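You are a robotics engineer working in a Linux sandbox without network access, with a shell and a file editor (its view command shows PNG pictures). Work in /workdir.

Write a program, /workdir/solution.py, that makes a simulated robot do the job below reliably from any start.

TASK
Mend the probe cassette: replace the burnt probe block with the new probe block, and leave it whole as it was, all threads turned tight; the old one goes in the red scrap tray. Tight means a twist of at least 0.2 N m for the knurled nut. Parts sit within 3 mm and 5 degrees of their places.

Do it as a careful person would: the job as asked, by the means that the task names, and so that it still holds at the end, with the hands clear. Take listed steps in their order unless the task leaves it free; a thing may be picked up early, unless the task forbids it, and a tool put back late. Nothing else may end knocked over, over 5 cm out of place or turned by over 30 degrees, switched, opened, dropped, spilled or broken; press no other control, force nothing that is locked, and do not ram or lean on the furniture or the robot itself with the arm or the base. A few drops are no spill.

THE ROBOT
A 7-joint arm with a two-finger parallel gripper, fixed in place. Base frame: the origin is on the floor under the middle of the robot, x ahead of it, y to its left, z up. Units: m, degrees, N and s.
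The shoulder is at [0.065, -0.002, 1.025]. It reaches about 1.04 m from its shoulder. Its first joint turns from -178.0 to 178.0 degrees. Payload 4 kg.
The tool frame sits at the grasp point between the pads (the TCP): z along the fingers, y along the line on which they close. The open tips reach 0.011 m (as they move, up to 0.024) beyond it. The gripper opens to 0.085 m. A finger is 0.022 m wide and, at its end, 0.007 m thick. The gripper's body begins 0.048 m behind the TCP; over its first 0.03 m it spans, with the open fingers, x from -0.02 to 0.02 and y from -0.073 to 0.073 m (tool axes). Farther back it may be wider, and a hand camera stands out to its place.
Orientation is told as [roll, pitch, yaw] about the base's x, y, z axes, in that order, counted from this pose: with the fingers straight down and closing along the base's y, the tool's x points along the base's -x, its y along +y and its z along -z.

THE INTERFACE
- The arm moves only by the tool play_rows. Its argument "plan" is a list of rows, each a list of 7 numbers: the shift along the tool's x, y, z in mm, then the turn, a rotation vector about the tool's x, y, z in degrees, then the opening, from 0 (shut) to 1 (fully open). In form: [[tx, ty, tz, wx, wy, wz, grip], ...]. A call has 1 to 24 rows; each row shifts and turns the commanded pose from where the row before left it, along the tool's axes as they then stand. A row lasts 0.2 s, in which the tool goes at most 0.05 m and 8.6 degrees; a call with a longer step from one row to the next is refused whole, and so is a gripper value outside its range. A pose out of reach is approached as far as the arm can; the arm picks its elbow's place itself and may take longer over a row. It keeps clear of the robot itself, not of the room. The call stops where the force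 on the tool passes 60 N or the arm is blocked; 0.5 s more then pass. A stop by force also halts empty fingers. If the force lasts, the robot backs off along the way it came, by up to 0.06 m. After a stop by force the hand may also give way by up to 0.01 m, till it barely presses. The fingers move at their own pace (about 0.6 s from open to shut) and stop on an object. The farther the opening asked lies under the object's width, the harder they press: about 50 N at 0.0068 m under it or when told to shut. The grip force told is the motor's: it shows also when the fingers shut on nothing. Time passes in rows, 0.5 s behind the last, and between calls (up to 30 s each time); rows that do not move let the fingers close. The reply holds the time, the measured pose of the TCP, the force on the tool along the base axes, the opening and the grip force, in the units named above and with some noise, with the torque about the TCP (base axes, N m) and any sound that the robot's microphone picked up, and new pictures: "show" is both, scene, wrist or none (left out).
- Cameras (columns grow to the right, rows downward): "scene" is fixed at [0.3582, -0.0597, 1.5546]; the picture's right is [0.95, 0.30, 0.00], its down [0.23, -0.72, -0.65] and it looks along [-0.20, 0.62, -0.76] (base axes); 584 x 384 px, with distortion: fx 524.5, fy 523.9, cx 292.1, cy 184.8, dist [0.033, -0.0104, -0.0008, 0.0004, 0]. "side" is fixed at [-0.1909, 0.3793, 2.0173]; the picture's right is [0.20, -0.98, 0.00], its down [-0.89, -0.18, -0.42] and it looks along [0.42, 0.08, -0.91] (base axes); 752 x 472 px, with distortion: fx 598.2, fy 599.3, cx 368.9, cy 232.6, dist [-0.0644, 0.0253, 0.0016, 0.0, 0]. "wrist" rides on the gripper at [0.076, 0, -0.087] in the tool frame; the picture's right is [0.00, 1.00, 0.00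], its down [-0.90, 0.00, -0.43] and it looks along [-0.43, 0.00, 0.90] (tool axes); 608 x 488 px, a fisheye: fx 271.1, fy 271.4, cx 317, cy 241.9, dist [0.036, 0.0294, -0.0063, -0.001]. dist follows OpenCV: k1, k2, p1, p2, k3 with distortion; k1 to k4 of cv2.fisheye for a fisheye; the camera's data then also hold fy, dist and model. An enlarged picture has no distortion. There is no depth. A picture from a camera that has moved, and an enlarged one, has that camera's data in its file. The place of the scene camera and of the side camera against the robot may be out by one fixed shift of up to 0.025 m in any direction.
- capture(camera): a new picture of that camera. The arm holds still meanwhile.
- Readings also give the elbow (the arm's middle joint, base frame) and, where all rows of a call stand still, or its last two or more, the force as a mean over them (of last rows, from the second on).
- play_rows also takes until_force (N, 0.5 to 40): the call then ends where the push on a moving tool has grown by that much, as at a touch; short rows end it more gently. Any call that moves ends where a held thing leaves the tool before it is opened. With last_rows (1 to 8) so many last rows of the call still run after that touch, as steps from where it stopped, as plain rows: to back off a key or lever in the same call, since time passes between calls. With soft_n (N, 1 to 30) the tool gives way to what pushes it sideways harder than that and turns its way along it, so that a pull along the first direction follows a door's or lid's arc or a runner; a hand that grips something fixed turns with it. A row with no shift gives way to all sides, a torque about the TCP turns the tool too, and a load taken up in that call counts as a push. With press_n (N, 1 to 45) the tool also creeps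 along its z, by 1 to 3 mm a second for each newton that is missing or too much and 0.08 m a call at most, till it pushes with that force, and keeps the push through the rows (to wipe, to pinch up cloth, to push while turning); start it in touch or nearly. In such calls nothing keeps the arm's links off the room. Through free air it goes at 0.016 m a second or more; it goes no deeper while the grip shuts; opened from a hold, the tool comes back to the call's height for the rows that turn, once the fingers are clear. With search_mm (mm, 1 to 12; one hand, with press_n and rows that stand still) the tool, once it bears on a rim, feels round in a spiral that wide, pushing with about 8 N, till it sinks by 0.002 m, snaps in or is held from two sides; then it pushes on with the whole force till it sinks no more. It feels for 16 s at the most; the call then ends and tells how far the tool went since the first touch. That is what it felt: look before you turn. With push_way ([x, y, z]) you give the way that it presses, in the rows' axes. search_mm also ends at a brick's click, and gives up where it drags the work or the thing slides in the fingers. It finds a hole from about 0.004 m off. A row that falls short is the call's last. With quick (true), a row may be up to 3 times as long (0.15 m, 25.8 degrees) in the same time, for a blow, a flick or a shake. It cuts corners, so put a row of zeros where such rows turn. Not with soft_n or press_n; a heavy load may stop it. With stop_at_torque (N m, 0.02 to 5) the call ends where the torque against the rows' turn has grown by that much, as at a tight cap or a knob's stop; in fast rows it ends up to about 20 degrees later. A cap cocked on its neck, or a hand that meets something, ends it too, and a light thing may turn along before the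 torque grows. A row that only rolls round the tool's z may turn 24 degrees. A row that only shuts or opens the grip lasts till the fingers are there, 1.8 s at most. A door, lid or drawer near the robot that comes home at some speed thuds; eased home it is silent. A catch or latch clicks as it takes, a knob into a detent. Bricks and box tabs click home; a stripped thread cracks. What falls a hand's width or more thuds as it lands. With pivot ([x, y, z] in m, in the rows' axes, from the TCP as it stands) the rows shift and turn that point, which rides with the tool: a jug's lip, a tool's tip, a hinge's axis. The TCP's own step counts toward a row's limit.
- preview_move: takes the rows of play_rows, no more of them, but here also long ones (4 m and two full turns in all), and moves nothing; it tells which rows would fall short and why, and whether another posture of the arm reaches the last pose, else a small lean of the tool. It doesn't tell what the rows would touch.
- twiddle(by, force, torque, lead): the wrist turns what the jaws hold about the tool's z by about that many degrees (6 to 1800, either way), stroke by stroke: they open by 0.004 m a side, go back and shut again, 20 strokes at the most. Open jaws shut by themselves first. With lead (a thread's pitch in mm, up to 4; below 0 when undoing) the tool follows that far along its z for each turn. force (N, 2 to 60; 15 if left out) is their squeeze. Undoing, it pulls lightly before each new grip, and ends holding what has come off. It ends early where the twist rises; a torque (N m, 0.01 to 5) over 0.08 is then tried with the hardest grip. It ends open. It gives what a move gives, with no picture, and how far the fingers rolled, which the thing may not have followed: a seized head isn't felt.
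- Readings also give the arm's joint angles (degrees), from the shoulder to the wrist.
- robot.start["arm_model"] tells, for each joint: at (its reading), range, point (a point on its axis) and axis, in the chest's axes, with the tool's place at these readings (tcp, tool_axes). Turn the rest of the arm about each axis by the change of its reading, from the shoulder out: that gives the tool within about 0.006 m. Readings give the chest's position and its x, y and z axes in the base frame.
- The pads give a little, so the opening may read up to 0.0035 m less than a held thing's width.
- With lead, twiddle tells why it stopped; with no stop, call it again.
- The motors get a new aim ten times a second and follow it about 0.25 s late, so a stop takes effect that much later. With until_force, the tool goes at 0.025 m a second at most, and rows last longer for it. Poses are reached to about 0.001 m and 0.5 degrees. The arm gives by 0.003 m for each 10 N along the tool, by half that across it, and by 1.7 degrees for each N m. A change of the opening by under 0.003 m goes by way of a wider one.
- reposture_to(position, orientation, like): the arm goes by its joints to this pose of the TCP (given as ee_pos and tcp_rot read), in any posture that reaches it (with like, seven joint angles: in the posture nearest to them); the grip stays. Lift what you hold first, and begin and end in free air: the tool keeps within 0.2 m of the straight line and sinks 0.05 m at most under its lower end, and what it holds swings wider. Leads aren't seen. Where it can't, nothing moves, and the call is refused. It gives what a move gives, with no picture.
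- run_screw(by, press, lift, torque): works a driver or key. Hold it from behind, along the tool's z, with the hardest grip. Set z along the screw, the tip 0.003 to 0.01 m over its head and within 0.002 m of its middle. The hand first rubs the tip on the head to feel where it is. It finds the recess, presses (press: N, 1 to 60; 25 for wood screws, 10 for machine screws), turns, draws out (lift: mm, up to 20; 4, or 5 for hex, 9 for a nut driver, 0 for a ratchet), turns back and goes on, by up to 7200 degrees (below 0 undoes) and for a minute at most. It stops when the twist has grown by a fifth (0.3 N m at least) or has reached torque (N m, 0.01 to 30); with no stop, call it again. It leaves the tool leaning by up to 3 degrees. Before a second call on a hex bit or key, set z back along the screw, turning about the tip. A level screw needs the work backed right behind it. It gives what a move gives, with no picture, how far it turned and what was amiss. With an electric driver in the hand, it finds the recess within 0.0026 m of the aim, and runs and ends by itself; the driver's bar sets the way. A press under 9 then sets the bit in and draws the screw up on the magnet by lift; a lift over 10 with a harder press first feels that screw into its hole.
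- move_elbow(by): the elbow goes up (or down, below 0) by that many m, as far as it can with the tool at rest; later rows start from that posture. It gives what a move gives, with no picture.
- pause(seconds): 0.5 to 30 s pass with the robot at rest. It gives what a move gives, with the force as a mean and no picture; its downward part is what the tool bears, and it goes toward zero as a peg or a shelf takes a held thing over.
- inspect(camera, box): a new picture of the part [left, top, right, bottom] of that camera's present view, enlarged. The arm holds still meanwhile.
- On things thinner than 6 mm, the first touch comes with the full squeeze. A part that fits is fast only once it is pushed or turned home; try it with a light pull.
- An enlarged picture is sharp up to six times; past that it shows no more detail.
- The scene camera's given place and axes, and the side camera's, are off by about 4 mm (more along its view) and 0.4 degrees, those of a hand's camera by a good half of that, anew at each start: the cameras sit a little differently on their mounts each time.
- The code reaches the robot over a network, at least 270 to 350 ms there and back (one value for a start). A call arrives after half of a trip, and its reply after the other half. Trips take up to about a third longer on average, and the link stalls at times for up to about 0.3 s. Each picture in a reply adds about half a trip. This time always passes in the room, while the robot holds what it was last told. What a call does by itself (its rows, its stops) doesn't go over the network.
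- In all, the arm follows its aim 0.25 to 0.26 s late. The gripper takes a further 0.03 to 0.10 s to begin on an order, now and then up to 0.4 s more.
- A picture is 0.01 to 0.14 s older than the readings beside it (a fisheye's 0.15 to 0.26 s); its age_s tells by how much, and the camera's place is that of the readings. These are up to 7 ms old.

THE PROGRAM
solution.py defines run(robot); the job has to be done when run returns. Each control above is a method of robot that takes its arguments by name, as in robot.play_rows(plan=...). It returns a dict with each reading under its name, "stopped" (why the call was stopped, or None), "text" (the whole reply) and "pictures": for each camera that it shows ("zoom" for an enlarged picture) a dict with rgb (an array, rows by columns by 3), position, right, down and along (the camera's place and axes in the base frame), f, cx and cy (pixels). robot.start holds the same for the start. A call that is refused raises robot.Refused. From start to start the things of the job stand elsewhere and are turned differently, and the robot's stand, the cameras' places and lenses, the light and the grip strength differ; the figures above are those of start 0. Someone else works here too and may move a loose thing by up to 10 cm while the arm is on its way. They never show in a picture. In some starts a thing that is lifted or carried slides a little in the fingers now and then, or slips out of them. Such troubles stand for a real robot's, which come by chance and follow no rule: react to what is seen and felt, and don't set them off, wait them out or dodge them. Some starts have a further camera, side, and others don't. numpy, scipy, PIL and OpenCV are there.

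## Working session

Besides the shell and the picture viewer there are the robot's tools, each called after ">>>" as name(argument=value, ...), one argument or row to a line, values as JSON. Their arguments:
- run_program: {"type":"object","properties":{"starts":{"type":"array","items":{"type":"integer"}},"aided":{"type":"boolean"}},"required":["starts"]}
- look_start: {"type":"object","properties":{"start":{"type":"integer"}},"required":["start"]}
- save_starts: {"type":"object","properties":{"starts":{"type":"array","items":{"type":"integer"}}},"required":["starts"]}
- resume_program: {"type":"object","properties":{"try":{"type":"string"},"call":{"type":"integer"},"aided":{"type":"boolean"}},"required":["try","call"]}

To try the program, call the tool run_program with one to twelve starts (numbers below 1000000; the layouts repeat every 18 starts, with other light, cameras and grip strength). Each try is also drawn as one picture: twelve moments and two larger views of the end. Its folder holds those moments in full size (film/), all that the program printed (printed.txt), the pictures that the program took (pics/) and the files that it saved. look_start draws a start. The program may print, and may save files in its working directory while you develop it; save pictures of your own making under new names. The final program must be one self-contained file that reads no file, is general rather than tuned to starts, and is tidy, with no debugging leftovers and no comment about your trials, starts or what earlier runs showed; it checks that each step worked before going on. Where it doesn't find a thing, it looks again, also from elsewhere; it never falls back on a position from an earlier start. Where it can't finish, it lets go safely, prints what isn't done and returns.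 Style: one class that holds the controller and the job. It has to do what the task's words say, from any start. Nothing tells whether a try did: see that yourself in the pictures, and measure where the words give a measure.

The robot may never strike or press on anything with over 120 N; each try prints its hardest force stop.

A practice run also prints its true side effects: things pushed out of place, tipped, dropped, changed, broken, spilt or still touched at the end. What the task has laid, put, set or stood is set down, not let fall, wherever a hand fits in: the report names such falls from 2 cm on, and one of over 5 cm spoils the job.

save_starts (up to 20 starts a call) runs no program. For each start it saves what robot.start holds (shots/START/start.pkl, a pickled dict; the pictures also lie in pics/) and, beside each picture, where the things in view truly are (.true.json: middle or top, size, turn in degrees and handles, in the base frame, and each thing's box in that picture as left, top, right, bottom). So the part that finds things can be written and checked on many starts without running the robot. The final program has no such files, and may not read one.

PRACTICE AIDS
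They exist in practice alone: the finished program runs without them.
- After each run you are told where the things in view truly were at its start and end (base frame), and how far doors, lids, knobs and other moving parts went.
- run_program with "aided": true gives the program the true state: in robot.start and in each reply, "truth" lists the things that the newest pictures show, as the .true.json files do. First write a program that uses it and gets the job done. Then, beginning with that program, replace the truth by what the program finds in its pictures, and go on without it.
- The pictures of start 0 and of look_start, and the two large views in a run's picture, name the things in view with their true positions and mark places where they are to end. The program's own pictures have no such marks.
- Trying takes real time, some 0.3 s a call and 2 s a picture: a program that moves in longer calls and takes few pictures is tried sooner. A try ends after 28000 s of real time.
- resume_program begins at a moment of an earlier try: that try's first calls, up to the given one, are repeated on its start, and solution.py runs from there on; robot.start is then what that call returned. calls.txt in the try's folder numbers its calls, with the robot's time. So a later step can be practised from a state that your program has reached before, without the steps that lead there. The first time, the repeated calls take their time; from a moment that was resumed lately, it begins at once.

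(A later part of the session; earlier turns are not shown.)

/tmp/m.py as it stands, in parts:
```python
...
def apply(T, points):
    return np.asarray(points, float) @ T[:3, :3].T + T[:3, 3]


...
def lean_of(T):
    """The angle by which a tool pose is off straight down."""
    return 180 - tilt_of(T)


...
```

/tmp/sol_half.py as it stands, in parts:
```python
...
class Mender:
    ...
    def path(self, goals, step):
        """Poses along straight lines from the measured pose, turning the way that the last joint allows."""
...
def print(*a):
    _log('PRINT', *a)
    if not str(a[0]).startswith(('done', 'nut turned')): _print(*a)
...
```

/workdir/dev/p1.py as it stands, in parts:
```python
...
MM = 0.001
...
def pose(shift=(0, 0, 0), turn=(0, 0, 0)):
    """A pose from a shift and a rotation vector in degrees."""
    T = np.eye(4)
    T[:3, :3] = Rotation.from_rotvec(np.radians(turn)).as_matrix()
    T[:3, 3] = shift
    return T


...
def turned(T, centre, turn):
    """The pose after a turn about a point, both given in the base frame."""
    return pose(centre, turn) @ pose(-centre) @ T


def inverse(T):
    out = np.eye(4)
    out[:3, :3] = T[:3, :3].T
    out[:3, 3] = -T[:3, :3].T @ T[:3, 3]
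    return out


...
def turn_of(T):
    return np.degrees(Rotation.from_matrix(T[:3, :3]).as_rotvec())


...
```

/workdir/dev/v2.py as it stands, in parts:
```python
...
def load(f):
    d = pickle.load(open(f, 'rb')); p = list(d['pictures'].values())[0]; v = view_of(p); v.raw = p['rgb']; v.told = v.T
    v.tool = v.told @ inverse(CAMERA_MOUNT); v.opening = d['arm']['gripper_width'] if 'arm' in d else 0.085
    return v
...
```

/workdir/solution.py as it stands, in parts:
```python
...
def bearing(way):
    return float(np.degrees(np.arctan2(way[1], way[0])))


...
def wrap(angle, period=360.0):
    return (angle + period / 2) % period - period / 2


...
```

```bash
cd /workdir; cat dev/p1.py > solution.py; cat >> solution.py <<'E'
def run(robot):
    s = robot.start; arm = s['arm_model']
    def fk(q):
        T=np.eye(4); T[:3,:3]=np.transpose(arm['tool_axes']); T[:3,3]=arm['tcp']
        for at,p,a,x in list(zip(arm['at'],arm['point'],arm['axis'],q))[::-1]:
            T=turned(T,np.array(p),np.array(a)*(x-at))
        return pose(s['chest position'])@T
    def to(q, like=True):
        T = fk(q)
        try:
            r = robot.reposture_to(position=T[:3,3].tolist(), orientation=Rotation.from_matrix(T[:3,:3]*[-1,1,-1]).as_euler('xyz',degrees=True).tolist(), **(dict(like=q.tolist()) if like else {}))
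            print('ok', np.round(q), r['joint angles'], r['ee_pos'], r['stopped'], [l for l in r['text'].split('\n') if 'allow' in l]); return True
        except robot.Refused as e:
            print('refused', np.round(q), e)
    now = np.array(s['joint angles']); first = np.array([98.3, 9.9, 0.0, 91.6, 0.0, 78.4, 81.7])
    print(arm['at'], fk(now)[:3,3])
    print(robot.preview_move(plan=[[0,0,0,0,0,-8,1]]*8)['text'])
    to(now)
    for j in range(7):
        q = now.copy(); q[j] += np.sign(first[j]-now[j]) * 15
        if to(q): to(now)
    to(first, False)
E
```

```text
(no output)
```

>>> resume_program(
  try="025_start15",
  call=171,
)

```text
start 15: the program ran to its end; ended at 392 s after 11 calls; force stops 0; side effects: none; picture: runs/028_start15/film.png
truly, at the start (base frame, m): probe block middle [0.313, 0.59, 0.775], turned -45.0 degrees; probe block middle [0.363, 0.539, 0.775], turned -45.0 degrees; new probe block middle [0.234, 0.559, 0.761], turned 180.0 degrees; retainer plate middle [0.338, 0.564, 0.782], turned -45.0 degrees; guide plate middle [0.338, 0.564, 0.793], turned -45.0 degrees; knurled nut middle [0.286, 0.617, 0.799], turned -45.0 degrees; knurled nut middle [0.39, 0.512, 0.799], turned -45.0 degrees; burnt probe block middle [0.338, 0.564, 0.775], turned -45.0 degrees; red scrap tray top [0.55, 0.479, 0.744], turned -45.0 degrees
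truly, at the end (base frame, m): probe block middle [0.313, 0.59, 0.775], turned -45.0 degrees; probe block middle [0.363, 0.539, 0.775], turned -45.0 degrees; new probe block middle [0.234, 0.559, 0.761], turned 180.0 degrees; retainer plate middle [0.338, 0.564, 0.782], turned -45.0 degrees; guide plate middle [0.338, 0.564, 0.793], turned -45.0 degrees; knurled nut middle [0.1, 0.678, 0.753], turned 131.0 degrees; knurled nut middle [0.442, 0.412, 0.749], turned 73.0 degrees; burnt probe block middle [0.338, 0.564, 0.775], turned -45.0 degrees; red scrap tray top [0.55, 0.479, 0.744], turned -45.0 degrees
[98.31, 9.92, 0.01, 91.64, -0.01, 78.45, 81.69] [0.16184815 0.62336688 1.06270511]
every row is in reach
refused [ 138.   38.   83.  105.  100.  -33. -126.] it found no way there; nothing moved
refused [ 123.   38.   83.  105.  100.  -33. -126.] it found no way there; nothing moved
refused [ 138.   23.   83.  105.  100.  -33. -126.] it found no way there; nothing moved
refused [ 138.   38.   68.  105.  100.  -33. -126.] it found no way there; nothing moved
refused [ 138.   38.   83.   90.  100.  -33. -126.] it found no way there; nothing moved
refused [ 138.   38.   83.  105.   85.  -33. -126.] it found no way there; nothing moved
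ok [ 138.   38.   83.  105.  100.  -18. -126.] [137.6, 37.5, 82.0, 105.3, 99.9, -17.6, -125.6] [0.2301, 0.6234, 1.1056] None []
refused [ 138.   38.   83.  105.  100.  -33. -126.] it found no way there; nothing moved
refused [ 138.   38.   83.  105.  100.  -33. -111.] it found no way there; nothing moved
ok [98. 10.  0. 92.  0. 78. 82.] [157.7, 31.8, 95.9, 93.5, 148.2, -89.7, -60.8] [0.0031, 0.3767, 1.0665] None []
```

```bash
cd /workdir; python - <<'E'
t=open('solution.py').read()
i=t.index("    print(arm['at']")
t=t[:i].replace("print('ok', np.round(q)","0 and print('ok', np.round(q)").replace("print('refused', np.round(q), e)","pass")+'''
    base = now.copy(); base[5] = -18
    print(to(base))
    for j6 in (-60, -45, -33, -25, 0, 33):
        row = []
        for j7 in (-160, -126, -90, 0, 90):
            q = base.copy(); q[5], q[6] = j6, j7
            ok = to(q); row.append(int(bool(ok)))
            if ok and not to(base): row.append('back refused')
        print(j6, row)
    print('like first', to(first))
'''
open('solution.py','w').write(t)
E
```

```text
(no output)
```

>>> resume_program(
  try="025_start15",
  call=171,
)

```text
start 15: the program ran to its end; ended at 463 s after 39 calls; force stops 0; side effects: none; picture: runs/029_start15/film.png
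truly, at the start (base frame, m): probe block middle [0.313, 0.59, 0.775], turned -45.0 degrees; probe block middle [0.363, 0.539, 0.775], turned -45.0 degrees; new probe block middle [0.234, 0.559, 0.761], turned 180.0 degrees; retainer plate middle [0.338, 0.564, 0.782], turned -45.0 degrees; guide plate middle [0.338, 0.564, 0.793], turned -45.0 degrees; knurled nut middle [0.286, 0.617, 0.799], turned -45.0 degrees; knurled nut middle [0.39, 0.512, 0.799], turned -45.0 degrees; burnt probe block middle [0.338, 0.564, 0.775], turned -45.0 degrees; red scrap tray top [0.55, 0.479, 0.744], turned -45.0 degrees
truly, at the end (base frame, m): probe block middle [0.313, 0.59, 0.775], turned -45.0 degrees; probe block middle [0.363, 0.539, 0.775], turned -45.0 degrees; new probe block middle [0.234, 0.559, 0.761], turned 180.0 degrees; retainer plate middle [0.338, 0.564, 0.782], turned -45.0 degrees; guide plate middle [0.338, 0.564, 0.793], turned -45.0 degrees; knurled nut middle [0.1, 0.678, 0.753], turned 131.0 degrees; knurled nut middle [0.442, 0.412, 0.749], turned 73.0 degrees; burnt probe block middle [0.338, 0.564, 0.775], turned -45.0 degrees; red scrap tray top [0.55, 0.479, 0.744], turned -45.0 degrees
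True
-60 [0, 0, 0, 0, 0]
-45 [0, 0, 0, 0, 1]
-33 [1, 0, 0, 0, 0]
-25 [1, 0, 0, 0, 0]
0 [0, 1, 1, 1, 1]
33 [0, 0, 0, 0, 0]
like first None
```

```bash
cd /workdir; cat dev/p1.py > solution.py; cat >> solution.py <<'E'
def run(robot):
    s = robot.start; arm = s['arm_model']
    def fk(q):
        T=np.eye(4); T[:3,:3]=np.transpose(arm['tool_axes']); T[:3,3]=arm['tcp']
        for at,p,a,x in list(zip(arm['at'],arm['point'],arm['axis'],q))[::-1]:
            T=turned(T,np.array(p),np.array(a)*(x-at))
        return pose(s['chest position'])@T
    def to(q, like=True):
        T = fk(q)
        try:
            r = robot.reposture_to(position=T[:3,3].tolist(), orientation=Rotation.from_matrix(T[:3,:3]*[-1,1,-1]).as_euler('xyz',degrees=True).tolist(), **(dict(like=q.tolist()) if like else {}))
            print('ok', np.round(q), r['joint angles'], r['ee_pos'], r['stopped'], [l for l in r['text'].split('\n') if 'allow' in l]); return r
        except robot.Refused as e:
            print('refused', np.round(q), e)
    first = np.array([98.3, 9.9, 0.0, 91.6, 0.0, 78.4, 81.7])
    now = np.array(s['joint angles'])
    for k in range(8):
        gap = first - now
        if np.abs(gap).max() < 10: break
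        n = int(np.abs(gap).max() / 4) + 1
        poses = [fk(now + gap * i / n) for i in range(min(n, 12) + 1)]
        steps = [inverse(a) @ b for a, b in zip(poses, poses[1:])]
        r = robot.play_rows(plan=[[*map(float, st[:3,3]/MM), *map(float, turn_of(st)), 1] for st in steps])
        print(np.round(now + gap * len(steps) / n), r['joint angles'], r['ee_pos'], r['stopped'], [l for l in r['text'].split('\n') if 'allow' in l or 'reach' in l])
        now = np.array(r['joint angles'])
E
```

```text
(no output)
```

>>> resume_program(
  try="025_start15",
  call=171,
)

```text
start 15: the program ran to its end; ended at 409 s after 8 calls; force stops 0; side effects: none; picture: runs/030_start15/film.png
truly, at the start (base frame, m): probe block middle [0.313, 0.59, 0.775], turned -45.0 degrees; probe block middle [0.363, 0.539, 0.775], turned -45.0 degrees; new probe block middle [0.234, 0.559, 0.761], turned 180.0 degrees; retainer plate middle [0.338, 0.564, 0.782], turned -45.0 degrees; guide plate middle [0.338, 0.564, 0.793], turned -45.0 degrees; knurled nut middle [0.286, 0.617, 0.799], turned -45.0 degrees; knurled nut middle [0.39, 0.512, 0.799], turned -45.0 degrees; burnt probe block middle [0.338, 0.564, 0.775], turned -45.0 degrees; red scrap tray top [0.55, 0.479, 0.744], turned -45.0 degrees
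truly, at the end (base frame, m): probe block middle [0.313, 0.59, 0.775], turned -45.0 degrees; probe block middle [0.363, 0.539, 0.775], turned -45.0 degrees; new probe block middle [0.234, 0.559, 0.761], turned 180.0 degrees; retainer plate middle [0.338, 0.564, 0.782], turned -45.0 degrees; guide plate middle [0.338, 0.564, 0.793], turned -45.0 degrees; knurled nut middle [0.1, 0.678, 0.753], turned 131.0 degrees; knurled nut middle [0.442, 0.412, 0.749], turned 73.0 degrees; burnt probe block middle [0.338, 0.564, 0.775], turned -45.0 degrees; red scrap tray top [0.55, 0.479, 0.744], turned -45.0 degrees; leaflet middle [0.573, 0.812, 0.873], turned -41.0 degrees; scrap tray middle [0.55, 0.479, 0.752], turned -45.0 degrees
[129.  31.  64. 102.  77.  -8. -78.] [135.3, 41.8, 82.5, 101.9, 83.0, -22.9, -92.6] [0.2096, 0.6667, 1.1181] None ["joints allow a turn about the tool's z of: [30.0, -320.0]"]
[125.  33.  60.  99.  60.   5. -45.] [133.4, 48.9, 86.1, 99.3, 93.5, -18.4, -91.3] [0.2662, 0.6583, 1.1193] None ["joints allow a turn about the tool's z of: [80.0, -170.0]"]
[124.  38.  63.  97.  68.   8. -44.] [130.5, 54.7, 88.6, 97.2, 98.5, -16.7, -88.4] [0.3078, 0.6542, 1.1218] None ["joints allow a turn about the tool's z of: [90.0, -330.0]"]
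[122.  42.  64.  96.  71.  10. -41.] [127.6, 57.7, 88.6, 96.4, 100.7, -14.2, -83.6] [0.3425, 0.6471, 1.1193] None ["joints allow a turn about the tool's z of: [90.0, -320.0]"]
[119.  44.  63.  95.  72.  12. -36.] [125.4, 63.1, 92.0, 95.1, 103.8, -16.3, -84.8] [0.3688, 0.6394, 1.1139] None ["joints allow a turn about the tool's z of: [90.0, -320.0]"]
[118.  48.  66.  94.  74.  11. -37.] [122.6, 63.7, 90.1, 94.3, 102.6, -13.8, -80.1] [0.3927, 0.6383, 1.1082] None ["joints allow a turn about the tool's z of: [90.0, -320.0]"]
[115.  48.  64.  94.  73.  13. -33.] [121.4, 67.6, 93.0, 93.8, 104.9, -16.4, -82.6] [0.4075, 0.6283, 1.1009] None ["joints allow a turn about the tool's z of: [90.0, -320.0]"]
[115.  51.  66.  93.  75.  11. -36.] [113.1, 48.9, 62.0, 92.8, 79.5, 14.2, -37.8] [0.4245, 0.6299, 1.0964] None ["joints allow a turn about the tool's z of: [280.0, -210.0]"]
```

```bash
cd /workdir; python - <<'E'
t=open('solution.py').read()
i=t.index("    now = np.array(s['joint angles'])\n    for k")
t=t[:i]+'''    now = np.array(s['joint angles'])
    def tool(r):
        T = np.eye(4); T[:3,:3] = Rotation.from_euler('xyz', r['tcp_rot'], degrees=True).as_matrix() * [-1,1,-1]; T[:3,3] = r['ee_pos']; return T
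    def rows(r, goal, share=1):
        A = tool(r); d = inverse(A) @ goal; n = int(max(np.linalg.norm(d[:3,3]) / 0.035, np.linalg.norm(turn_of(d)) / 8) * share) + 1
        poses = [A @ pose(d[:3,3] * share * i / n, turn_of(d) * share * i / n) for i in range(n + 1)]
        steps = [inverse(a) @ b for a, b in zip(poses, poses[1:])]
        r = robot.play_rows(plan=[[*map(float, st[:3,3]/MM), *map(float, turn_of(st)), 1] for st in steps])
        print('rows', r['joint angles'], r['ee_pos'], r['tcp_rot'], r['stopped'], [l for l in r['text'].split('\\n') if 'allow' in l or 'reach' in l]); return r
    r = s
    for share in (0.25, 0.33, 0.5, 1):
        r = rows(r, fk(first), share)
        if to(first): break
'''
open('solution.py','w').write(t)
E
```

```text
(no output)
```

>>> resume_program(
  try="025_start15",
  call=171,
)

```text
start 15: the program ran to its end; ended at 390 s after 8 calls; force stops 0; side effects: none; picture: runs/031_start15/film.png
truly, at the start (base frame, m): probe block middle [0.313, 0.59, 0.775], turned -45.0 degrees; probe block middle [0.363, 0.539, 0.775], turned -45.0 degrees; new probe block middle [0.234, 0.559, 0.761], turned 180.0 degrees; retainer plate middle [0.338, 0.564, 0.782], turned -45.0 degrees; guide plate middle [0.338, 0.564, 0.793], turned -45.0 degrees; knurled nut middle [0.286, 0.617, 0.799], turned -45.0 degrees; knurled nut middle [0.39, 0.512, 0.799], turned -45.0 degrees; burnt probe block middle [0.338, 0.564, 0.775], turned -45.0 degrees; red scrap tray top [0.55, 0.479, 0.744], turned -45.0 degrees
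truly, at the end (base frame, m): probe block middle [0.313, 0.59, 0.775], turned -45.0 degrees; probe block middle [0.363, 0.539, 0.775], turned -45.0 degrees; new probe block middle [0.234, 0.559, 0.761], turned 180.0 degrees; retainer plate middle [0.338, 0.564, 0.782], turned -45.0 degrees; guide plate middle [0.338, 0.564, 0.793], turned -45.0 degrees; knurled nut middle [0.1, 0.678, 0.753], turned 131.0 degrees; knurled nut middle [0.442, 0.412, 0.749], turned 73.0 degrees; burnt probe block middle [0.338, 0.564, 0.775], turned -45.0 degrees; red scrap tray top [0.55, 0.479, 0.744], turned -45.0 degrees
rows [141.4, 37.8, 96.4, 106.3, 106.0, -57.7, -102.0] [0.1233, 0.5619, 1.0649] [12.5, 38.9, -74.5] None ["joints allow a turn about the tool's z of: [70.0, -10.0]"]
refused [98. 10.  0. 92.  0. 78. 82.] it found no way there; nothing moved
rows [143.1, 37.2, 101.7, 102.0, 117.5, -75.5, -84.1] [0.083, 0.5019, 1.0657] [14.3, 24.8, -48.4] None ["joints allow a turn about the tool's z of: [100.0, 0.0]"]
refused [98. 10.  0. 92.  0. 78. 82.] it found no way there; nothing moved
rows [148.8, 35.6, 102.0, 97.2, 131.7, -85.5, -69.6] [0.0422, 0.4383, 1.0656] [9.9, 10.8, -24.2] None ["joints allow a turn about the tool's z of: [120.0, 0.0]"]
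refused [98. 10.  0. 92.  0. 78. 82.] it found no way there; nothing moved
rows [156.6, 34.4, 99.1, 92.8, 145.8, -92.9, -57.7] [0.006, 0.3756, 1.0708] [0.0, 0.3, -0.3] None ["joints allow a turn about the tool's z of: [140.0, -10.0]"]
refused [98. 10.  0. 92.  0. 78. 82.] it found no way there; nothing moved
```

```bash
cd /workdir; python - <<'E'
import sys; sys.path.insert(0,'/tmp')
from m import *
import pickle
np.set_printoptions(suppress=True, precision=3, linewidth=200)
s=pickle.load(open('/workdir/shots/15/start.pkl','rb')); arm=s['arm_model']
for k,p in s['pictures'].items(): print(k,p['position'],p['along'])
def fk(q):
    T=np.eye(4); T[:3,:3]=np.transpose(arm['tool_axes']); T[:3,3]=arm['tcp']
    for at,p,a,x in list(zip(arm['at'],arm['point'],arm['axis'],q))[::-1]:
        T=turned(T,np.array(p),np.array(a)*(x-at))
    return pose(s['chest position'])@T
now=np.array([137.6, 37.9, 82.6, 105.1, 100.2, -33.4, -126.2])
res={-60:[0,0,0,0,0],-45:[0,0,0,0,1],-33:[1,0,0,0,0],-25:[1,0,0,0,0],0:[0,1,1,1,1],33:[0,0,0,0,0]}
for j6,row in res.items():
    for j7,ok in zip((-160,-126,-90,0,90),row):
        q=now.copy(); q[5:]=j6,j7; T=fk(q)
        print(j6,j7,ok,T[:3,3],apply(T,(0.076,0,-0.087)),Rotation.from_matrix(T[:3,:3]*[-1,1,-1]).as_euler('xyz',degrees=True).round(), round(lean_of(T)))
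E
```

```text
scene [-0.227  0.892  1.35 ] [ 0.679 -0.499 -0.538]
wrist [-0.072  0.376  1.154] [ 0.431 -0.001 -0.902]
side [0.108 0.44  1.711] [ 0.255  0.103 -0.961]
-60 -160 0 [0.031 0.585 1.021] [0.101 0.58  1.113] [ -35.   19. -139.] 39
-60 -126 0 [0.031 0.586 1.021] [0.063 0.593 1.131] [ -19.   35. -105.] 39
-60 -90 0 [0.031 0.586 1.021] [0.017 0.584 1.135] [  9.  38. -60.] 39
-60 0 0 [0.031 0.586 1.021] [-0.022  0.501  1.079] [39. -7. 25.] 39
-60 90 0 [0.031 0.585 1.021] [0.077 0.481 1.041] [ -9. -38. 120.] 39
-45 -160 0 [0.105 0.612 1.038] [0.155 0.587 1.14 ] [ -34.   31. -148.] 44
-45 -126 0 [0.105 0.612 1.038] [0.116 0.605 1.153] [  -9.   44. -107.] 44
-45 -90 0 [0.105 0.613 1.038] [0.07  0.603 1.148] [ 24.  38. -60.] 44
-45 0 0 [0.105 0.613 1.038] [0.03  0.533 1.077] [ 41. -19.  15.] 44
-45 90 1 [0.105 0.612 1.038] [0.13  0.501 1.053] [-24. -38. 120.] 44
-33 -160 1 [0.164 0.624 1.064] [0.195 0.584 1.168] [ -34.   40. -155.] 51
-33 -126 0 [0.164 0.624 1.064] [0.157 0.606 1.178] [   1.   51. -108.] 51
-33 -90 0 [0.164 0.624 1.064] [0.112 0.611 1.166] [ 36.  38. -60.] 51
-33 0 0 [0.164 0.624 1.064] [0.075 0.553 1.084] [ 44. -27.   6.] 51
-33 90 0 [0.164 0.624 1.064] [0.172 0.509 1.072] [-36. -38. 120.] 51
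-25 -160 1 [0.201 0.625 1.085] [0.218 0.578 1.189] [ -35.   46. -161.] 56
-25 -126 0 [0.201 0.625 1.085] [0.182 0.603 1.197] [   7.   55. -108.] 56
-25 -90 0 [0.201 0.625 1.085] [0.139 0.613 1.182] [ 44.  38. -60.] 56
-25 0 0 [0.201 0.626 1.085] [0.105 0.562 1.093] [ 48. -33.  -0.] 56
-25 90 0 [0.201 0.625 1.085] [0.199 0.51  1.087] [-44. -38. 120.] 56
0 -160 0 [0.3   0.603 1.173] [0.273 0.54  1.266] [-50.  64. 171.] 74
0 -126 1 [0.3   0.603 1.173] [0.243 0.573 1.268] [ 39.  69. -95.] 74
0 -90 1 [0.3   0.603 1.173] [0.21  0.597 1.245] [ 69.  38. -60.] 74
0 0 1 [0.3   0.603 1.173] [0.194 0.569 1.142] [ 66. -47. -28.] 74
0 90 1 [0.3   0.603 1.173] [0.27  0.494 1.15 ] [-69. -38. 120.] 74
33 -160 0 [0.367 0.516 1.31 ] [0.287 0.455 1.367] [-117.   69.   88.] 99
33 -126 0 [0.367 0.516 1.31 ] [0.27  0.496 1.368] [122.  72. -36.] 99
33 -90 0 [0.367 0.516 1.31 ] [0.258 0.534 1.343] [102.  38. -60.] 99
33 0 0 [0.367 0.516 1.31 ] [0.278 0.531 1.238] [105. -50. -78.] 99
33 90 0 [0.367 0.516 1.31 ] [0.318 0.432 1.249] [-102.  -38.  120.] 99
```

```bash
cd /workdir; python - <<'E'
t=open('solution.py').read()
i=t.index("    r = s\n")
t=t[:i]+'''    r = s
    for k in range(10):
        now = np.array(r['joint angles']); gap = first - now
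        n = int(np.abs(gap).max() / 4) + 1
        poses = [fk(now + gap * i / n) for i in range(min(n, 24) + 1)]
        steps = [inverse(a) @ b for a, b in zip(poses, poses[1:])]
        r = robot.play_rows(plan=[[*map(float, st[:3,3]/MM), *map(float, turn_of(st)), 1] for st in steps])
        print(np.round(now + gap * len(steps) / n), r['joint angles'], r['ee_pos'], r['stopped'], [l for l in r['text'].split('\\n') if 'allow' in l or 'reach' in l])
        if to(first): break
'''
open('solution.py','w').write(t)
E
```

```text
(no output)
```

>>> resume_program(
  try="025_start15",
  call=171,
)

```text
start 15: the program ran to its end; ended at 442 s after 20 calls; force stops 0; side effects: none; picture: runs/032_start15/film.png
truly, at the start (base frame, m): probe block middle [0.313, 0.59, 0.775], turned -45.0 degrees; probe block middle [0.363, 0.539, 0.775], turned -45.0 degrees; new probe block middle [0.234, 0.559, 0.761], turned 180.0 degrees; retainer plate middle [0.338, 0.564, 0.782], turned -45.0 degrees; guide plate middle [0.338, 0.564, 0.793], turned -45.0 degrees; knurled nut middle [0.286, 0.617, 0.799], turned -45.0 degrees; knurled nut middle [0.39, 0.512, 0.799], turned -45.0 degrees; burnt probe block middle [0.338, 0.564, 0.775], turned -45.0 degrees; red scrap tray top [0.55, 0.479, 0.744], turned -45.0 degrees
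truly, at the end (base frame, m): probe block middle [0.313, 0.59, 0.775], turned -45.0 degrees; probe block middle [0.363, 0.539, 0.775], turned -45.0 degrees; new probe block middle [0.234, 0.559, 0.761], turned 180.0 degrees; retainer plate middle [0.338, 0.564, 0.782], turned -45.0 degrees; guide plate middle [0.338, 0.564, 0.793], turned -45.0 degrees; knurled nut middle [0.1, 0.678, 0.753], turned 131.0 degrees; knurled nut middle [0.442, 0.412, 0.749], turned 73.0 degrees; burnt probe block middle [0.338, 0.564, 0.775], turned -45.0 degrees; red scrap tray top [0.55, 0.479, 0.744], turned -45.0 degrees; leaflet middle [0.573, 0.812, 0.873], turned -41.0 degrees; scrap tray middle [0.55, 0.479, 0.752], turned -45.0 degrees
99.  54.  18. -30.] [137.4, 50.1, 93.3, 98.9, 111.1, -28.4, -105.5] [0.2484, 0.6292, 1.1129] None ["joints allow a turn about the tool's z of: [70.0, -100.0]"]
refused [98. 10.  0. 92.  0. 78. 82.] it found no way there; nothing moved
[117.  30.  46.  95.  54.  26. -10.] [132.9, 58.4, 97.5, 95.5, 118.0, -31.4, -94.8] [0.2998, 0.6167, 1.1091] None ["joints allow a turn about the tool's z of: [80.0, -310.0]"]
refused [98. 10.  0. 92.  0. 78. 82.] it found no way there; nothing moved
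[114.  33.  46.  93.  55.  27.  -1.] [129.6, 61.9, 97.9, 94.7, 117.4, -31.4, -85.5] [0.3304, 0.6121, 1.0992] None ["joints allow a turn about the tool's z of: [90.0, -300.0]"]
refused [98. 10.  0. 92.  0. 78. 82.] it found no way there; nothing moved
[112.  32.  42.  93.  50.  31.  10.] [128.2, 63.5, 99.5, 93.4, 120.6, -37.4, -83.4] [0.337, 0.5965, 1.0834] None ["joints allow a turn about the tool's z of: [100.0, -300.0]"]
refused [98. 10.  0. 92.  0. 78. 82.] it found no way there; nothing moved
[111.  33.  43.  92.  52.  29.  11.] [127.1, 63.5, 98.6, 92.1, 119.7, -36.2, -80.5] [0.3414, 0.6084, 1.0864] None ["joints allow a turn about the tool's z of: [100.0, -290.0]"]
refused [98. 10.  0. 92.  0. 78. 82.] it found no way there; nothing moved
[110.  32.  41.  92.  50.  31.  14.] [127.7, 62.4, 98.8, 93.0, 119.7, -36.9, -78.9] [0.3391, 0.6008, 1.0869] None ["joints allow a turn about the tool's z of: [100.0, -290.0]"]
refused [98. 10.  0. 92.  0. 78. 82.] it found no way there; nothing moved
[110.  32.  41.  92.  50.  31.  15.] [127.8, 63.1, 99.4, 92.6, 120.0, -38.1, -79.2] [0.3359, 0.6013, 1.0847] None ["joints allow a turn about the tool's z of: [100.0, -290.0]"]
refused [98. 10.  0. 92.  0. 78. 82.] it found no way there; nothing moved
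[111.  32.  41.  92.  50.  30.  15.] [127.3, 62.7, 98.5, 92.8, 118.8, -36.6, -77.4] [0.3404, 0.6046, 1.0846] None ["joints allow a turn about the tool's z of: [100.0, -290.0]"]
refused [98. 10.  0. 92.  0. 78. 82.] it found no way there; nothing moved
[110.  31.  39.  92.  48.  32.  18.] [128.1, 63.0, 99.8, 92.5, 120.9, -40.0, -78.9] [0.3308, 0.5964, 1.0804] None ["joints allow a turn about the tool's z of: [100.0, -290.0]"]
refused [98. 10.  0. 92.  0. 78. 82.] it found no way there; nothing moved
[111.  32.  41.  92.  50.  29.  15.] [127.8, 62.1, 98.3, 92.8, 119.1, -36.1, -77.4] [0.3353, 0.6076, 1.0882] None ["joints allow a turn about the tool's z of: [100.0, -290.0]"]
refused [98. 10.  0. 92.  0. 78. 82.] it found no way there; nothing moved
```

```bash
cd /workdir; python - <<'E'
t=open('solution.py').read()
i=t.index("    r = s\n")
t=t[:i].replace("print('refused', np.round(q), e)","print('x', end='')").replace("print('ok', np.round(q), r['joint angles'], r['ee_pos'], r['stopped'], [l for l in r['text'].split('\\n') if 'allow' in l])","print('ok', np.round(q), np.round(r['joint angles']), r['clock'])")+'''    r = s
    rng = np.random.default_rng(1)
    for k in range(60):
        now = np.array(r['joint angles']); gap = first - now
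        share = 1 if k % 4 == 0 else rng.uniform(0.1, 0.6)
        q = now + gap * share + (share < 1) * rng.normal(size=7) * [3, 3, 8, 3, 10, 5, 20]
        if fk(q)[2, 3] < 1.0: continue
        got = to(q)
        r = got or r
        if got and share == 1: break
    print('end', k)
    to(first)
    for j in range(7):
        q = first.copy(); q[j] += 10
        to(q)
'''
open('solution.py','w').write(t)
E
```

```text
(no output)
```

>>> resume_program(
  try="025_start15",
  call=171,
)

```text
start 15: the program ran to its end; ended at 405 s after 63 calls; force stops 0; side effects: none; picture: runs/033_start15/film.png
truly, at the start (base frame, m): probe block middle [0.313, 0.59, 0.775], turned -45.0 degrees; probe block middle [0.363, 0.539, 0.775], turned -45.0 degrees; new probe block middle [0.234, 0.559, 0.761], turned 180.0 degrees; retainer plate middle [0.338, 0.564, 0.782], turned -45.0 degrees; guide plate middle [0.338, 0.564, 0.793], turned -45.0 degrees; knurled nut middle [0.286, 0.617, 0.799], turned -45.0 degrees; knurled nut middle [0.39, 0.512, 0.799], turned -45.0 degrees; burnt probe block middle [0.338, 0.564, 0.775], turned -45.0 degrees; red scrap tray top [0.55, 0.479, 0.744], turned -45.0 degrees
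truly, at the end (base frame, m): probe block middle [0.313, 0.59, 0.775], turned -45.0 degrees; probe block middle [0.363, 0.539, 0.775], turned -45.0 degrees; new probe block middle [0.234, 0.559, 0.761], turned 180.0 degrees; retainer plate middle [0.338, 0.564, 0.782], turned -45.0 degrees; guide plate middle [0.338, 0.564, 0.793], turned -45.0 degrees; knurled nut middle [0.1, 0.678, 0.753], turned 131.0 degrees; knurled nut middle [0.442, 0.412, 0.749], turned 73.0 degrees; burnt probe block middle [0.338, 0.564, 0.775], turned -45.0 degrees; red scrap tray top [0.55, 0.479, 0.744], turned -45.0 degrees; leaflet middle [0.573, 0.812, 0.873], turned -41.0 degrees
xxxxxxxxxxxxxxxxxxok [ 129.   38.   71.  103.   91.  -20. -102.] [ 130.   40.   73.  103.   90.  -22. -102.] 389.8
xxxxxxxxxxxxxxxxxxxxxok [122.  41.  65. 100.  72. -14. -88.] [122.  41.  65. 100.  72. -13. -89.] 397.9
xxxxxxxxxxxxxxend 59
xxxxxxxx
```

```bash
cd /workdir; python - <<'E'
t=open('solution.py').read()
i=t.index("    r = s\n")
t=t[:i]+'''    r = s
    to(first)
    for j in range(7):
        q = first.copy(); q[j] += 10 * (-1 if j in (1, 3) else 1)
        to(q)
    print('J6 sweep')
    for j6 in (60, 40, 20, 0, -20, -40):
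        q = first.copy(); q[5] = j6
        to(q)
    print('back')
    to(first)
    for j6 in (-20, 0, 20, 40, 60):
        q = first.copy(); q[5] = j6
        to(q)
'''
open('solution.py','w').write(t)
E
```

```text
(no output)
```

>>> run_program(
  starts=[15],
  aided=true,
)

```text
start 15: the program ran to its end; ended at 17 s after 20 calls; force stops 0; side effects: none; picture: runs/034_start15/film.png
truly, at the start (base frame, m): probe block middle [0.313, 0.59, 0.775], turned -45.0 degrees; probe block middle [0.363, 0.539, 0.775], turned -45.0 degrees; new probe block middle [0.234, 0.559, 0.761], turned 180.0 degrees; retainer plate middle [0.338, 0.564, 0.782], turned -45.0 degrees; guide plate middle [0.338, 0.564, 0.793], turned -45.0 degrees; knurled nut middle [0.286, 0.617, 0.799], turned -45.0 degrees; knurled nut middle [0.39, 0.512, 0.799], turned -45.0 degrees; burnt probe block middle [0.338, 0.564, 0.775], turned -45.0 degrees; red scrap tray top [0.55, 0.479, 0.744], turned -45.0 degrees
truly, at the end (base frame, m): probe block middle [0.313, 0.59, 0.775], turned -45.0 degrees; probe block middle [0.363, 0.539, 0.775], turned -45.0 degrees; new probe block middle [0.234, 0.559, 0.761], turned 180.0 degrees; retainer plate middle [0.338, 0.564, 0.782], turned -45.0 degrees; guide plate middle [0.338, 0.564, 0.793], turned -45.0 degrees; knurled nut middle [0.286, 0.617, 0.799], turned -45.0 degrees; knurled nut middle [0.39, 0.512, 0.799], turned -45.0 degrees; burnt probe block middle [0.338, 0.564, 0.775], turned -45.0 degrees; red scrap tray top [0.55, 0.479, 0.744], turned -45.0 degrees
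xxxxxxxxJ6 sweep
xxxok [98. 10.  0. 92.  0.  0. 82.] [100.  10.   2.  91.   2.   1.  79.] 8.0
ok [ 98.  10.   0.  92.   0. -20.  82.] [101.  10.   3.  92.   2. -20.  80.] 10.0
ok [ 98.  10.   0.  92.   0. -40.  82.] [100.  10.   2.  92.   0. -40.  81.] 12.0
back
xok [ 98.  10.   0.  92.   0. -20.  82.] [ 99.  10.   1.  92.   1. -20.  81.] 14.2
ok [98. 10.  0. 92.  0.  0. 82.] [97. 10. -1. 92.  2. -0. 80.] 16.2
xxx
```

```bash
cd /workdir; python - <<'E'
t=open('solution.py').read()
t=t.replace("first = np.array([98.3, 9.9, 0.0, 91.6, 0.0, 78.4, 81.7])","first = np.array(s['joint angles'])")
i=t.index("    r = s\n")
t=t[:i]+'''    r = s
    def raw(tag, **k):
        try: r = robot.reposture_to(**k); print(tag, 'ok', np.round(r['joint angles']))
        except robot.Refused as e: print(tag, 'refused')
    p, o = s['ee_pos'], s['tcp_rot']
    raw('same like', position=p, orientation=o, like=s['joint angles'])
    raw('same nolike', position=p, orientation=o)
    for dz in (0.05, 0.1, 0.2, -0.05):
        raw(f'dz {dz} like', position=[p[0], p[1], p[2] + dz], orientation=o, like=s['joint angles'])
    for yaw in (20, -20):
        raw(f'yaw {yaw} like', position=p, orientation=[0, 0, yaw], like=s['joint angles'])
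    for k in (1.2, 1.4):
        raw(f'out {k} like', position=[p[0] * k, p[1] * k, p[2]], orientation=o, like=s['joint angles'])
'''
open('solution.py','w').write(t)
E
```

```text
(no output)
```

>>> run_program(
  starts=[15,1,3],
  aided=true,
)

```text
start 15: the program ran to its end; ended at 16 s after 10 calls; force stops 0; side effects: none; picture: runs/035_start15/film.png
truly, at the start (base frame, m): probe block middle [0.313, 0.59, 0.775], turned -45.0 degrees; probe block middle [0.363, 0.539, 0.775], turned -45.0 degrees; new probe block middle [0.234, 0.559, 0.761], turned 180.0 degrees; retainer plate middle [0.338, 0.564, 0.782], turned -45.0 degrees; guide plate middle [0.338, 0.564, 0.793], turned -45.0 degrees; knurled nut middle [0.286, 0.617, 0.799], turned -45.0 degrees; knurled nut middle [0.39, 0.512, 0.799], turned -45.0 degrees; burnt probe block middle [0.338, 0.564, 0.775], turned -45.0 degrees; red scrap tray top [0.55, 0.479, 0.744], turned -45.0 degrees
truly, at the end (base frame, m): probe block middle [0.313, 0.59, 0.775], turned -45.0 degrees; probe block middle [0.363, 0.539, 0.775], turned -45.0 degrees; new probe block middle [0.234, 0.559, 0.761], turned 180.0 degrees; retainer plate middle [0.338, 0.564, 0.782], turned -45.0 degrees; guide plate middle [0.338, 0.564, 0.793], turned -45.0 degrees; knurled nut middle [0.286, 0.617, 0.799], turned -45.0 degrees; knurled nut middle [0.39, 0.512, 0.799], turned -45.0 degrees; burnt probe block middle [0.338, 0.564, 0.775], turned -45.0 degrees; red scrap tray top [0.55, 0.479, 0.744], turned -45.0 degrees
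same like refused
same nolike ok [ 46.  37. -92.  90.  37.  92.  42.]
dz 0.05 like refused
dz 0.1 like refused
dz 0.2 like refused
dz -0.05 like ok [93. 12. -7. 98.  2. 70. 80.]
yaw 20 like refused
yaw -20 like ok [94. 10. -5. 92.  1. 78. 60.]
out 1.2 like ok [95. 20. -2. 78.  0. 82. 83.]
out 1.4 like refused

start 1: the program ran to its end; ended at 20 s after 10 calls; force stops 0; side effects: none; picture: runs/035_start1/film.png
truly, at the start (base frame, m): probe block middle [0.206, 0.554, 0.775], turned -45.0 degrees; probe block middle [0.257, 0.503, 0.775], turned -45.0 degrees; new probe block middle [0.251, 0.651, 0.761], turned -9.0 degrees; retainer plate middle [0.232, 0.529, 0.782], turned -45.0 degrees; guide plate middle [0.232, 0.529, 0.793], turned -45.0 degrees; knurled nut middle [0.18, 0.581, 0.799], turned -45.0 degrees; knurled nut middle [0.284, 0.477, 0.799], turned -45.0 degrees; burnt probe block middle [0.232, 0.529, 0.775], turned -45.0 degrees; red scrap tray top [0.444, 0.444, 0.744], turned -45.0 degrees; scrap tray middle [0.444, 0.444, 0.752], turned -45.0 degrees; power relay middle [0.674, 0.2, 0.757], turned -55.0 degrees
truly, at the end (base frame, m): probe block middle [0.206, 0.554, 0.775], turned -45.0 degrees; probe block middle [0.257, 0.503, 0.775], turned -45.0 degrees; new probe block middle [0.251, 0.651, 0.761], turned -9.0 degrees; retainer plate middle [0.232, 0.529, 0.782], turned -45.0 degrees; guide plate middle [0.232, 0.529, 0.793], turned -45.0 degrees; knurled nut middle [0.18, 0.581, 0.799], turned -45.0 degrees; knurled nut middle [0.284, 0.477, 0.799], turned -45.0 degrees; burnt probe block middle [0.232, 0.529, 0.775], turned -45.0 degrees; red scrap tray top [0.444, 0.444, 0.744], turned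 -45.0 degrees; scrap tray middle [0.444, 0.444, 0.752], turned -45.0 degrees; leaflet middle [0.444, 0.735, 0.873], turned -51.0 degrees; power relay middle [0.674, 0.2, 0.757], turned -55.0 degrees; power relay middle [0.723, 0.25, 0.757], turned -50.0 degrees
same like ok [ 49.  16.   0.  91.  -0.  72. 131.]
same nolike ok [ 47.  16.  -2.  91.   1.  72. 130.]
dz 0.05 like ok [ 47.  15.  -3.  84.   1.  81. 130.]
dz 0.1 like ok [ 47.  14.  -4.  76.   1.  90. 130.]
dz 0.2 like ok [ 56.  17.  11.  54.  -4. 110. 134.]
dz -0.05 like ok [ 45.  19.  -5.  97.   2.  64. 129.]
yaw 20 like ok [ 40.  17. -12.  91.   4.  73. 147.]
yaw -20 like ok [ 52.  16.   4.  91.  -1.  73. 112.]
out 1.2 like ok [ 49.  29.   1.  72.  -1.  79. 132.]
out 1.4 like ok [ 50.  43.   5.  46.  -4.  91. 134.]

start 3: the program ran to its end; ended at 20 s after 10 calls; force stops 0; side effects: none; picture: runs/035_start3/film.png
truly, at the start (base frame, m): probe block middle [0.348, 0.554, 0.775], turned -45.0 degrees; probe block middle [0.399, 0.503, 0.775], turned -45.0 degrees; new probe block middle [0.355, 0.773, 0.761], turned 143.0 degrees; retainer plate middle [0.373, 0.529, 0.782], turned -45.0 degrees; guide plate middle [0.373, 0.529, 0.793], turned -45.0 degrees; knurled nut middle [0.321, 0.581, 0.799], turned -45.0 degrees; knurled nut middle [0.426, 0.477, 0.799], turned -45.0 degrees; burnt probe block middle [0.373, 0.529, 0.775], turned -45.0 degrees; red scrap tray top [0.585, 0.444, 0.744], turned -45.0 degrees
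truly, at the end (base frame, m): probe block middle [0.348, 0.554, 0.775], turned -45.0 degrees; probe block middle [0.399, 0.503, 0.775], turned -45.0 degrees; new probe block middle [0.355, 0.773, 0.761], turned 143.0 degrees; retainer plate middle [0.373, 0.529, 0.782], turned -45.0 degrees; guide plate middle [0.373, 0.529, 0.793], turned -45.0 degrees; knurled nut middle [0.321, 0.581, 0.799], turned -45.0 degrees; knurled nut middle [0.426, 0.477, 0.799], turned -45.0 degrees; burnt probe block middle [0.373, 0.529, 0.775], turned -45.0 degrees; red scrap tray top [0.585, 0.444, 0.744], turned -45.0 degrees; thumb nut middle [0.091, 0.942, 0.753], turned -45.0 degrees; load resistor middle [0.025, 0.965, 0.755], turned -51.0 degrees
same like ok [91. 22. -3. 84.  1. 74. 86.]
same nolike ok [91. 22. -3. 84.  1. 74. 86.]
dz 0.05 like ok [90. 20. -4. 76.  1. 83. 86.]
dz 0.1 like ok [90. 20. -4. 68.  2. 92. 86.]
dz 0.2 like ok [ 90.  24.  -5.  43.   2. 113.  86.]
dz -0.05 like ok [87. 25. -9. 90.  4. 66. 84.]
yaw 20 like ok [ 83.  23. -14.  83.   6.  75. 102.]
yaw -20 like ok [93. 22. -0. 84.  0. 75. 67.]
out 1.2 like ok [92. 35.  0. 62. -0. 83. 89.]
out 1.4 like ok [92. 52.  6. 30. -5. 99. 91.]
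```

```bash
cd /workdir; python - <<'E'
t=open('solution.py').read()
t=t.replace("first = np.array(s['joint angles'])","first = np.array([98.3, 9.9, 0.0, 91.6, 0.0, 78.4, 81.7])")
i=t.index("    r = s\n")
t=t[:i]+'''    def raw(tag, **k):
        try: r = robot.reposture_to(**k); print(tag, 'ok', np.round(r['joint angles'])); return r
        except robot.Refused as e: print('x', end='')
    here = np.array(s['ee_pos']); home = bearing(-here)
    for n, (out, dz, turn) in enumerate(itertools.product((1, 0.8, 0.6), (0, 0.05, -0.05, 0.1), (0, -40, 40, -80, 80, -120))):
        like = first.copy(); like[6] = turn
        r = raw((out, dz, turn), position=[here[0] * out, here[1] * out, here[2] + dz], orientation=[0, 0, float(wrap(home + turn))], like=like.tolist())
        if r and r['joint angles'][5] > 0: break
    print('n', n)
'''
open('solution.py','w').write(t)
E
```

```text
(no output)
```

>>> resume_program(
  try="025_start15",
  call=171,
)

```text
start 15: the program ran to its end; ended at 395 s after 1 calls; force stops 0; side effects: none; picture: runs/036_start15/film.png
truly, at the start (base frame, m): probe block middle [0.313, 0.59, 0.775], turned -45.0 degrees; probe block middle [0.363, 0.539, 0.775], turned -45.0 degrees; new probe block middle [0.234, 0.559, 0.761], turned 180.0 degrees; retainer plate middle [0.338, 0.564, 0.782], turned -45.0 degrees; guide plate middle [0.338, 0.564, 0.793], turned -45.0 degrees; knurled nut middle [0.286, 0.617, 0.799], turned -45.0 degrees; knurled nut middle [0.39, 0.512, 0.799], turned -45.0 degrees; burnt probe block middle [0.338, 0.564, 0.775], turned -45.0 degrees; red scrap tray top [0.55, 0.479, 0.744], turned -45.0 degrees
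truly, at the end (base frame, m): probe block middle [0.313, 0.59, 0.775], turned -45.0 degrees; probe block middle [0.363, 0.539, 0.775], turned -45.0 degrees; new probe block middle [0.234, 0.559, 0.761], turned 180.0 degrees; retainer plate middle [0.338, 0.564, 0.782], turned -45.0 degrees; guide plate middle [0.338, 0.564, 0.793], turned -45.0 degrees; knurled nut middle [0.1, 0.678, 0.753], turned 131.0 degrees; knurled nut middle [0.442, 0.412, 0.749], turned 73.0 degrees; burnt probe block middle [0.338, 0.564, 0.775], turned -45.0 degrees; red scrap tray top [0.55, 0.479, 0.744], turned -45.0 degrees
(1, 0, 0) ok [ 82.  51.   8.  24.  -6. 105.  -4.]
n 0
```

```bash
cd /workdir; for r in 024_start4 024_start9 025_start1 025_start6; do echo "== $r $(grep reposture runs/$r/calls.txt | tr '\n' ';')"; grep -E "SHORT|carry False|GRIP.*lean [3-6][0-9]|GOAL.*lean [3-6][0-9]|pick False|set_down False" runs/$r/log.txt | cut -c1-220; done
```

```text
== 024_start4 144 304.8 s reposture_to;
  190.5 #81   carry False 0.1s
  269.4 #131 GOAL knurled nut aside [457.9 325.5 740.0] yaw 90.0 tilt 0.0 rel [-203.51   34.74] lean 50 twist -41 strain 5.1 0.0s
  521.8 #242   carry False 0.1s
  620.1 #303   carry False 0.1s
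  721.9 #354   set_down False in its place off [ 0.23 -1.72  2.16]
== 024_start9 142 294.6 s reposture_to;175 349.1 s reposture_to;543 1058.4 s reposture_to;
  191.6 #80   carry False 0.1s
  204.6 #90 GRIP knurled nut -> aside: w 25 open 41 cost 2.85 lean 30 twist -16 strain 4.9 0.4s
  211.0 #94   pick False width 0.0851 0.0
  236.5 #113   pick False width 0.0854 0.2
  236.5 #113 GRIP knurled nut -> aside: w 25 open 41 cost 3.10 lean 50 twist -18 strain 7.8 0.2s
  260.7 #130 GOAL knurled nut aside [417.8 375.9 752.7] yaw -60.0 tilt 90.0 rel [-189.66  126.86] lean 50 twist 74 strain 5.4 0.1s
  280.4 #140 GRIP knurled nut -> aside: w 25 open 41 cost 1.50 lean 30 twist 70 strain 3.3 0.1s
  299.7 #146   pick False width 0.085 0.0
  322.6 #163 GOAL knurled nut aside [493.3 383.7 740.1] yaw -120.0 tilt 0.0 rel [-237.56   67.98] lean 59 twist 19 strain 6.0 0.0s
  545.3 #252   carry False 0.1s
  695.5 #339    SHORT out of reach, approached as far as the arm can: row 9 (row 9: joint 4 at its end (1 is at the shoulder); short by 0.004 m and 0.0 degrees) [60.5, 83.0, -37.4, 2.8, 37.5, 94.3, 72.8]
  696.6 #340    SHORT out of reach, approached as far as the arm can: row 1 (row 1: joint 4 at its end (1 is at the shoulder); short by 0.005 m and 2.0 degrees) [60.6, 83.3, -37.2, 1.6, 37.5, 94.7, 71.3]
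  702.1 #342   carry False 0.1s
  935.1 #481 GRIP burnt probe block -> in the scrap tray: w 32 open 48 cost 1.50 lean 30 twist 116 strain 3.9 0.0s
  961.7 #498 GOAL burnt probe block aside [589.3 223.7 740.1] yaw -120.0 tilt 0.0 rel [-418.29  113.69] lean 60 twist 38 strain 6.1 0.0s
 1041.7 #542    SHORT out of reach, approached as far as the arm can: row 2 (row 2: joint 7 at its end (1 is at the shoulder); short by 0.019 m and 0.0 degrees) [48.4, 73.7, 63.4, 8.8, 118.4, -101.4, -175.6]
== 025_start1 350 710.9 s reposture_to;
  465.0 #208   carry False 0.0s
  484.0 #221   pick False width 0.0848 0.0
  490.5 #225   pick False width 0.0848 0.1
  577.3 #274   carry False 0.1s
  581.9 #277   carry False 0.0s
  650.8 #318 GRIP new probe block -> in its place: w 20 open 36 cost 0.30 lean 30 twist 54 strain 3.2 0.0s
  677.2 #338 GOAL new probe block aside [512.0 280.8 739.2] yaw 90.0 tilt 0.0 rel [-373.79  -23.14] lean 60 twist -33 strain 6.1 0.0s
== 025_start6 322 628.5 s reposture_to;445 836.7 s reposture_to;
  187.7 #83   carry False 0.0s
  225.6 #112 GOAL knurled nut aside [390.5 344.8 739.7] yaw -60.0 tilt 0.0 rel [-192.3    67.97] lean 39 twist -16 strain 4.0 0.1s
  456.1 #220   carry False 0.1s
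  507.8 #256   carry False 0.1s
  578.4 #296 GRIP burnt probe block -> in the scrap tray: w 32 open 48 cost 1.50 lean 30 twist -55 strain 3.2 0.0s
  597.3 #310 GOAL burnt probe block aside [470.5 296.8 739.7] yaw 180.0 tilt 0.0 rel [-283.     45.05] lean 60 twist -38 strain 6.1 0.0s
  716.8 #375   carry False 0.0s
  785.9 #416 GRIP new probe block -> in its place: w 20 open 36 cost 0.30 lean 30 twist -54 strain 3.2 0.0s
  808.1 #433 GOAL new probe block aside [470.5 296.8 739.7] yaw 90.0 tilt 0.0 rel [-283.     45.05] lean 60 twist -37 strain 6.1 0.0s
```

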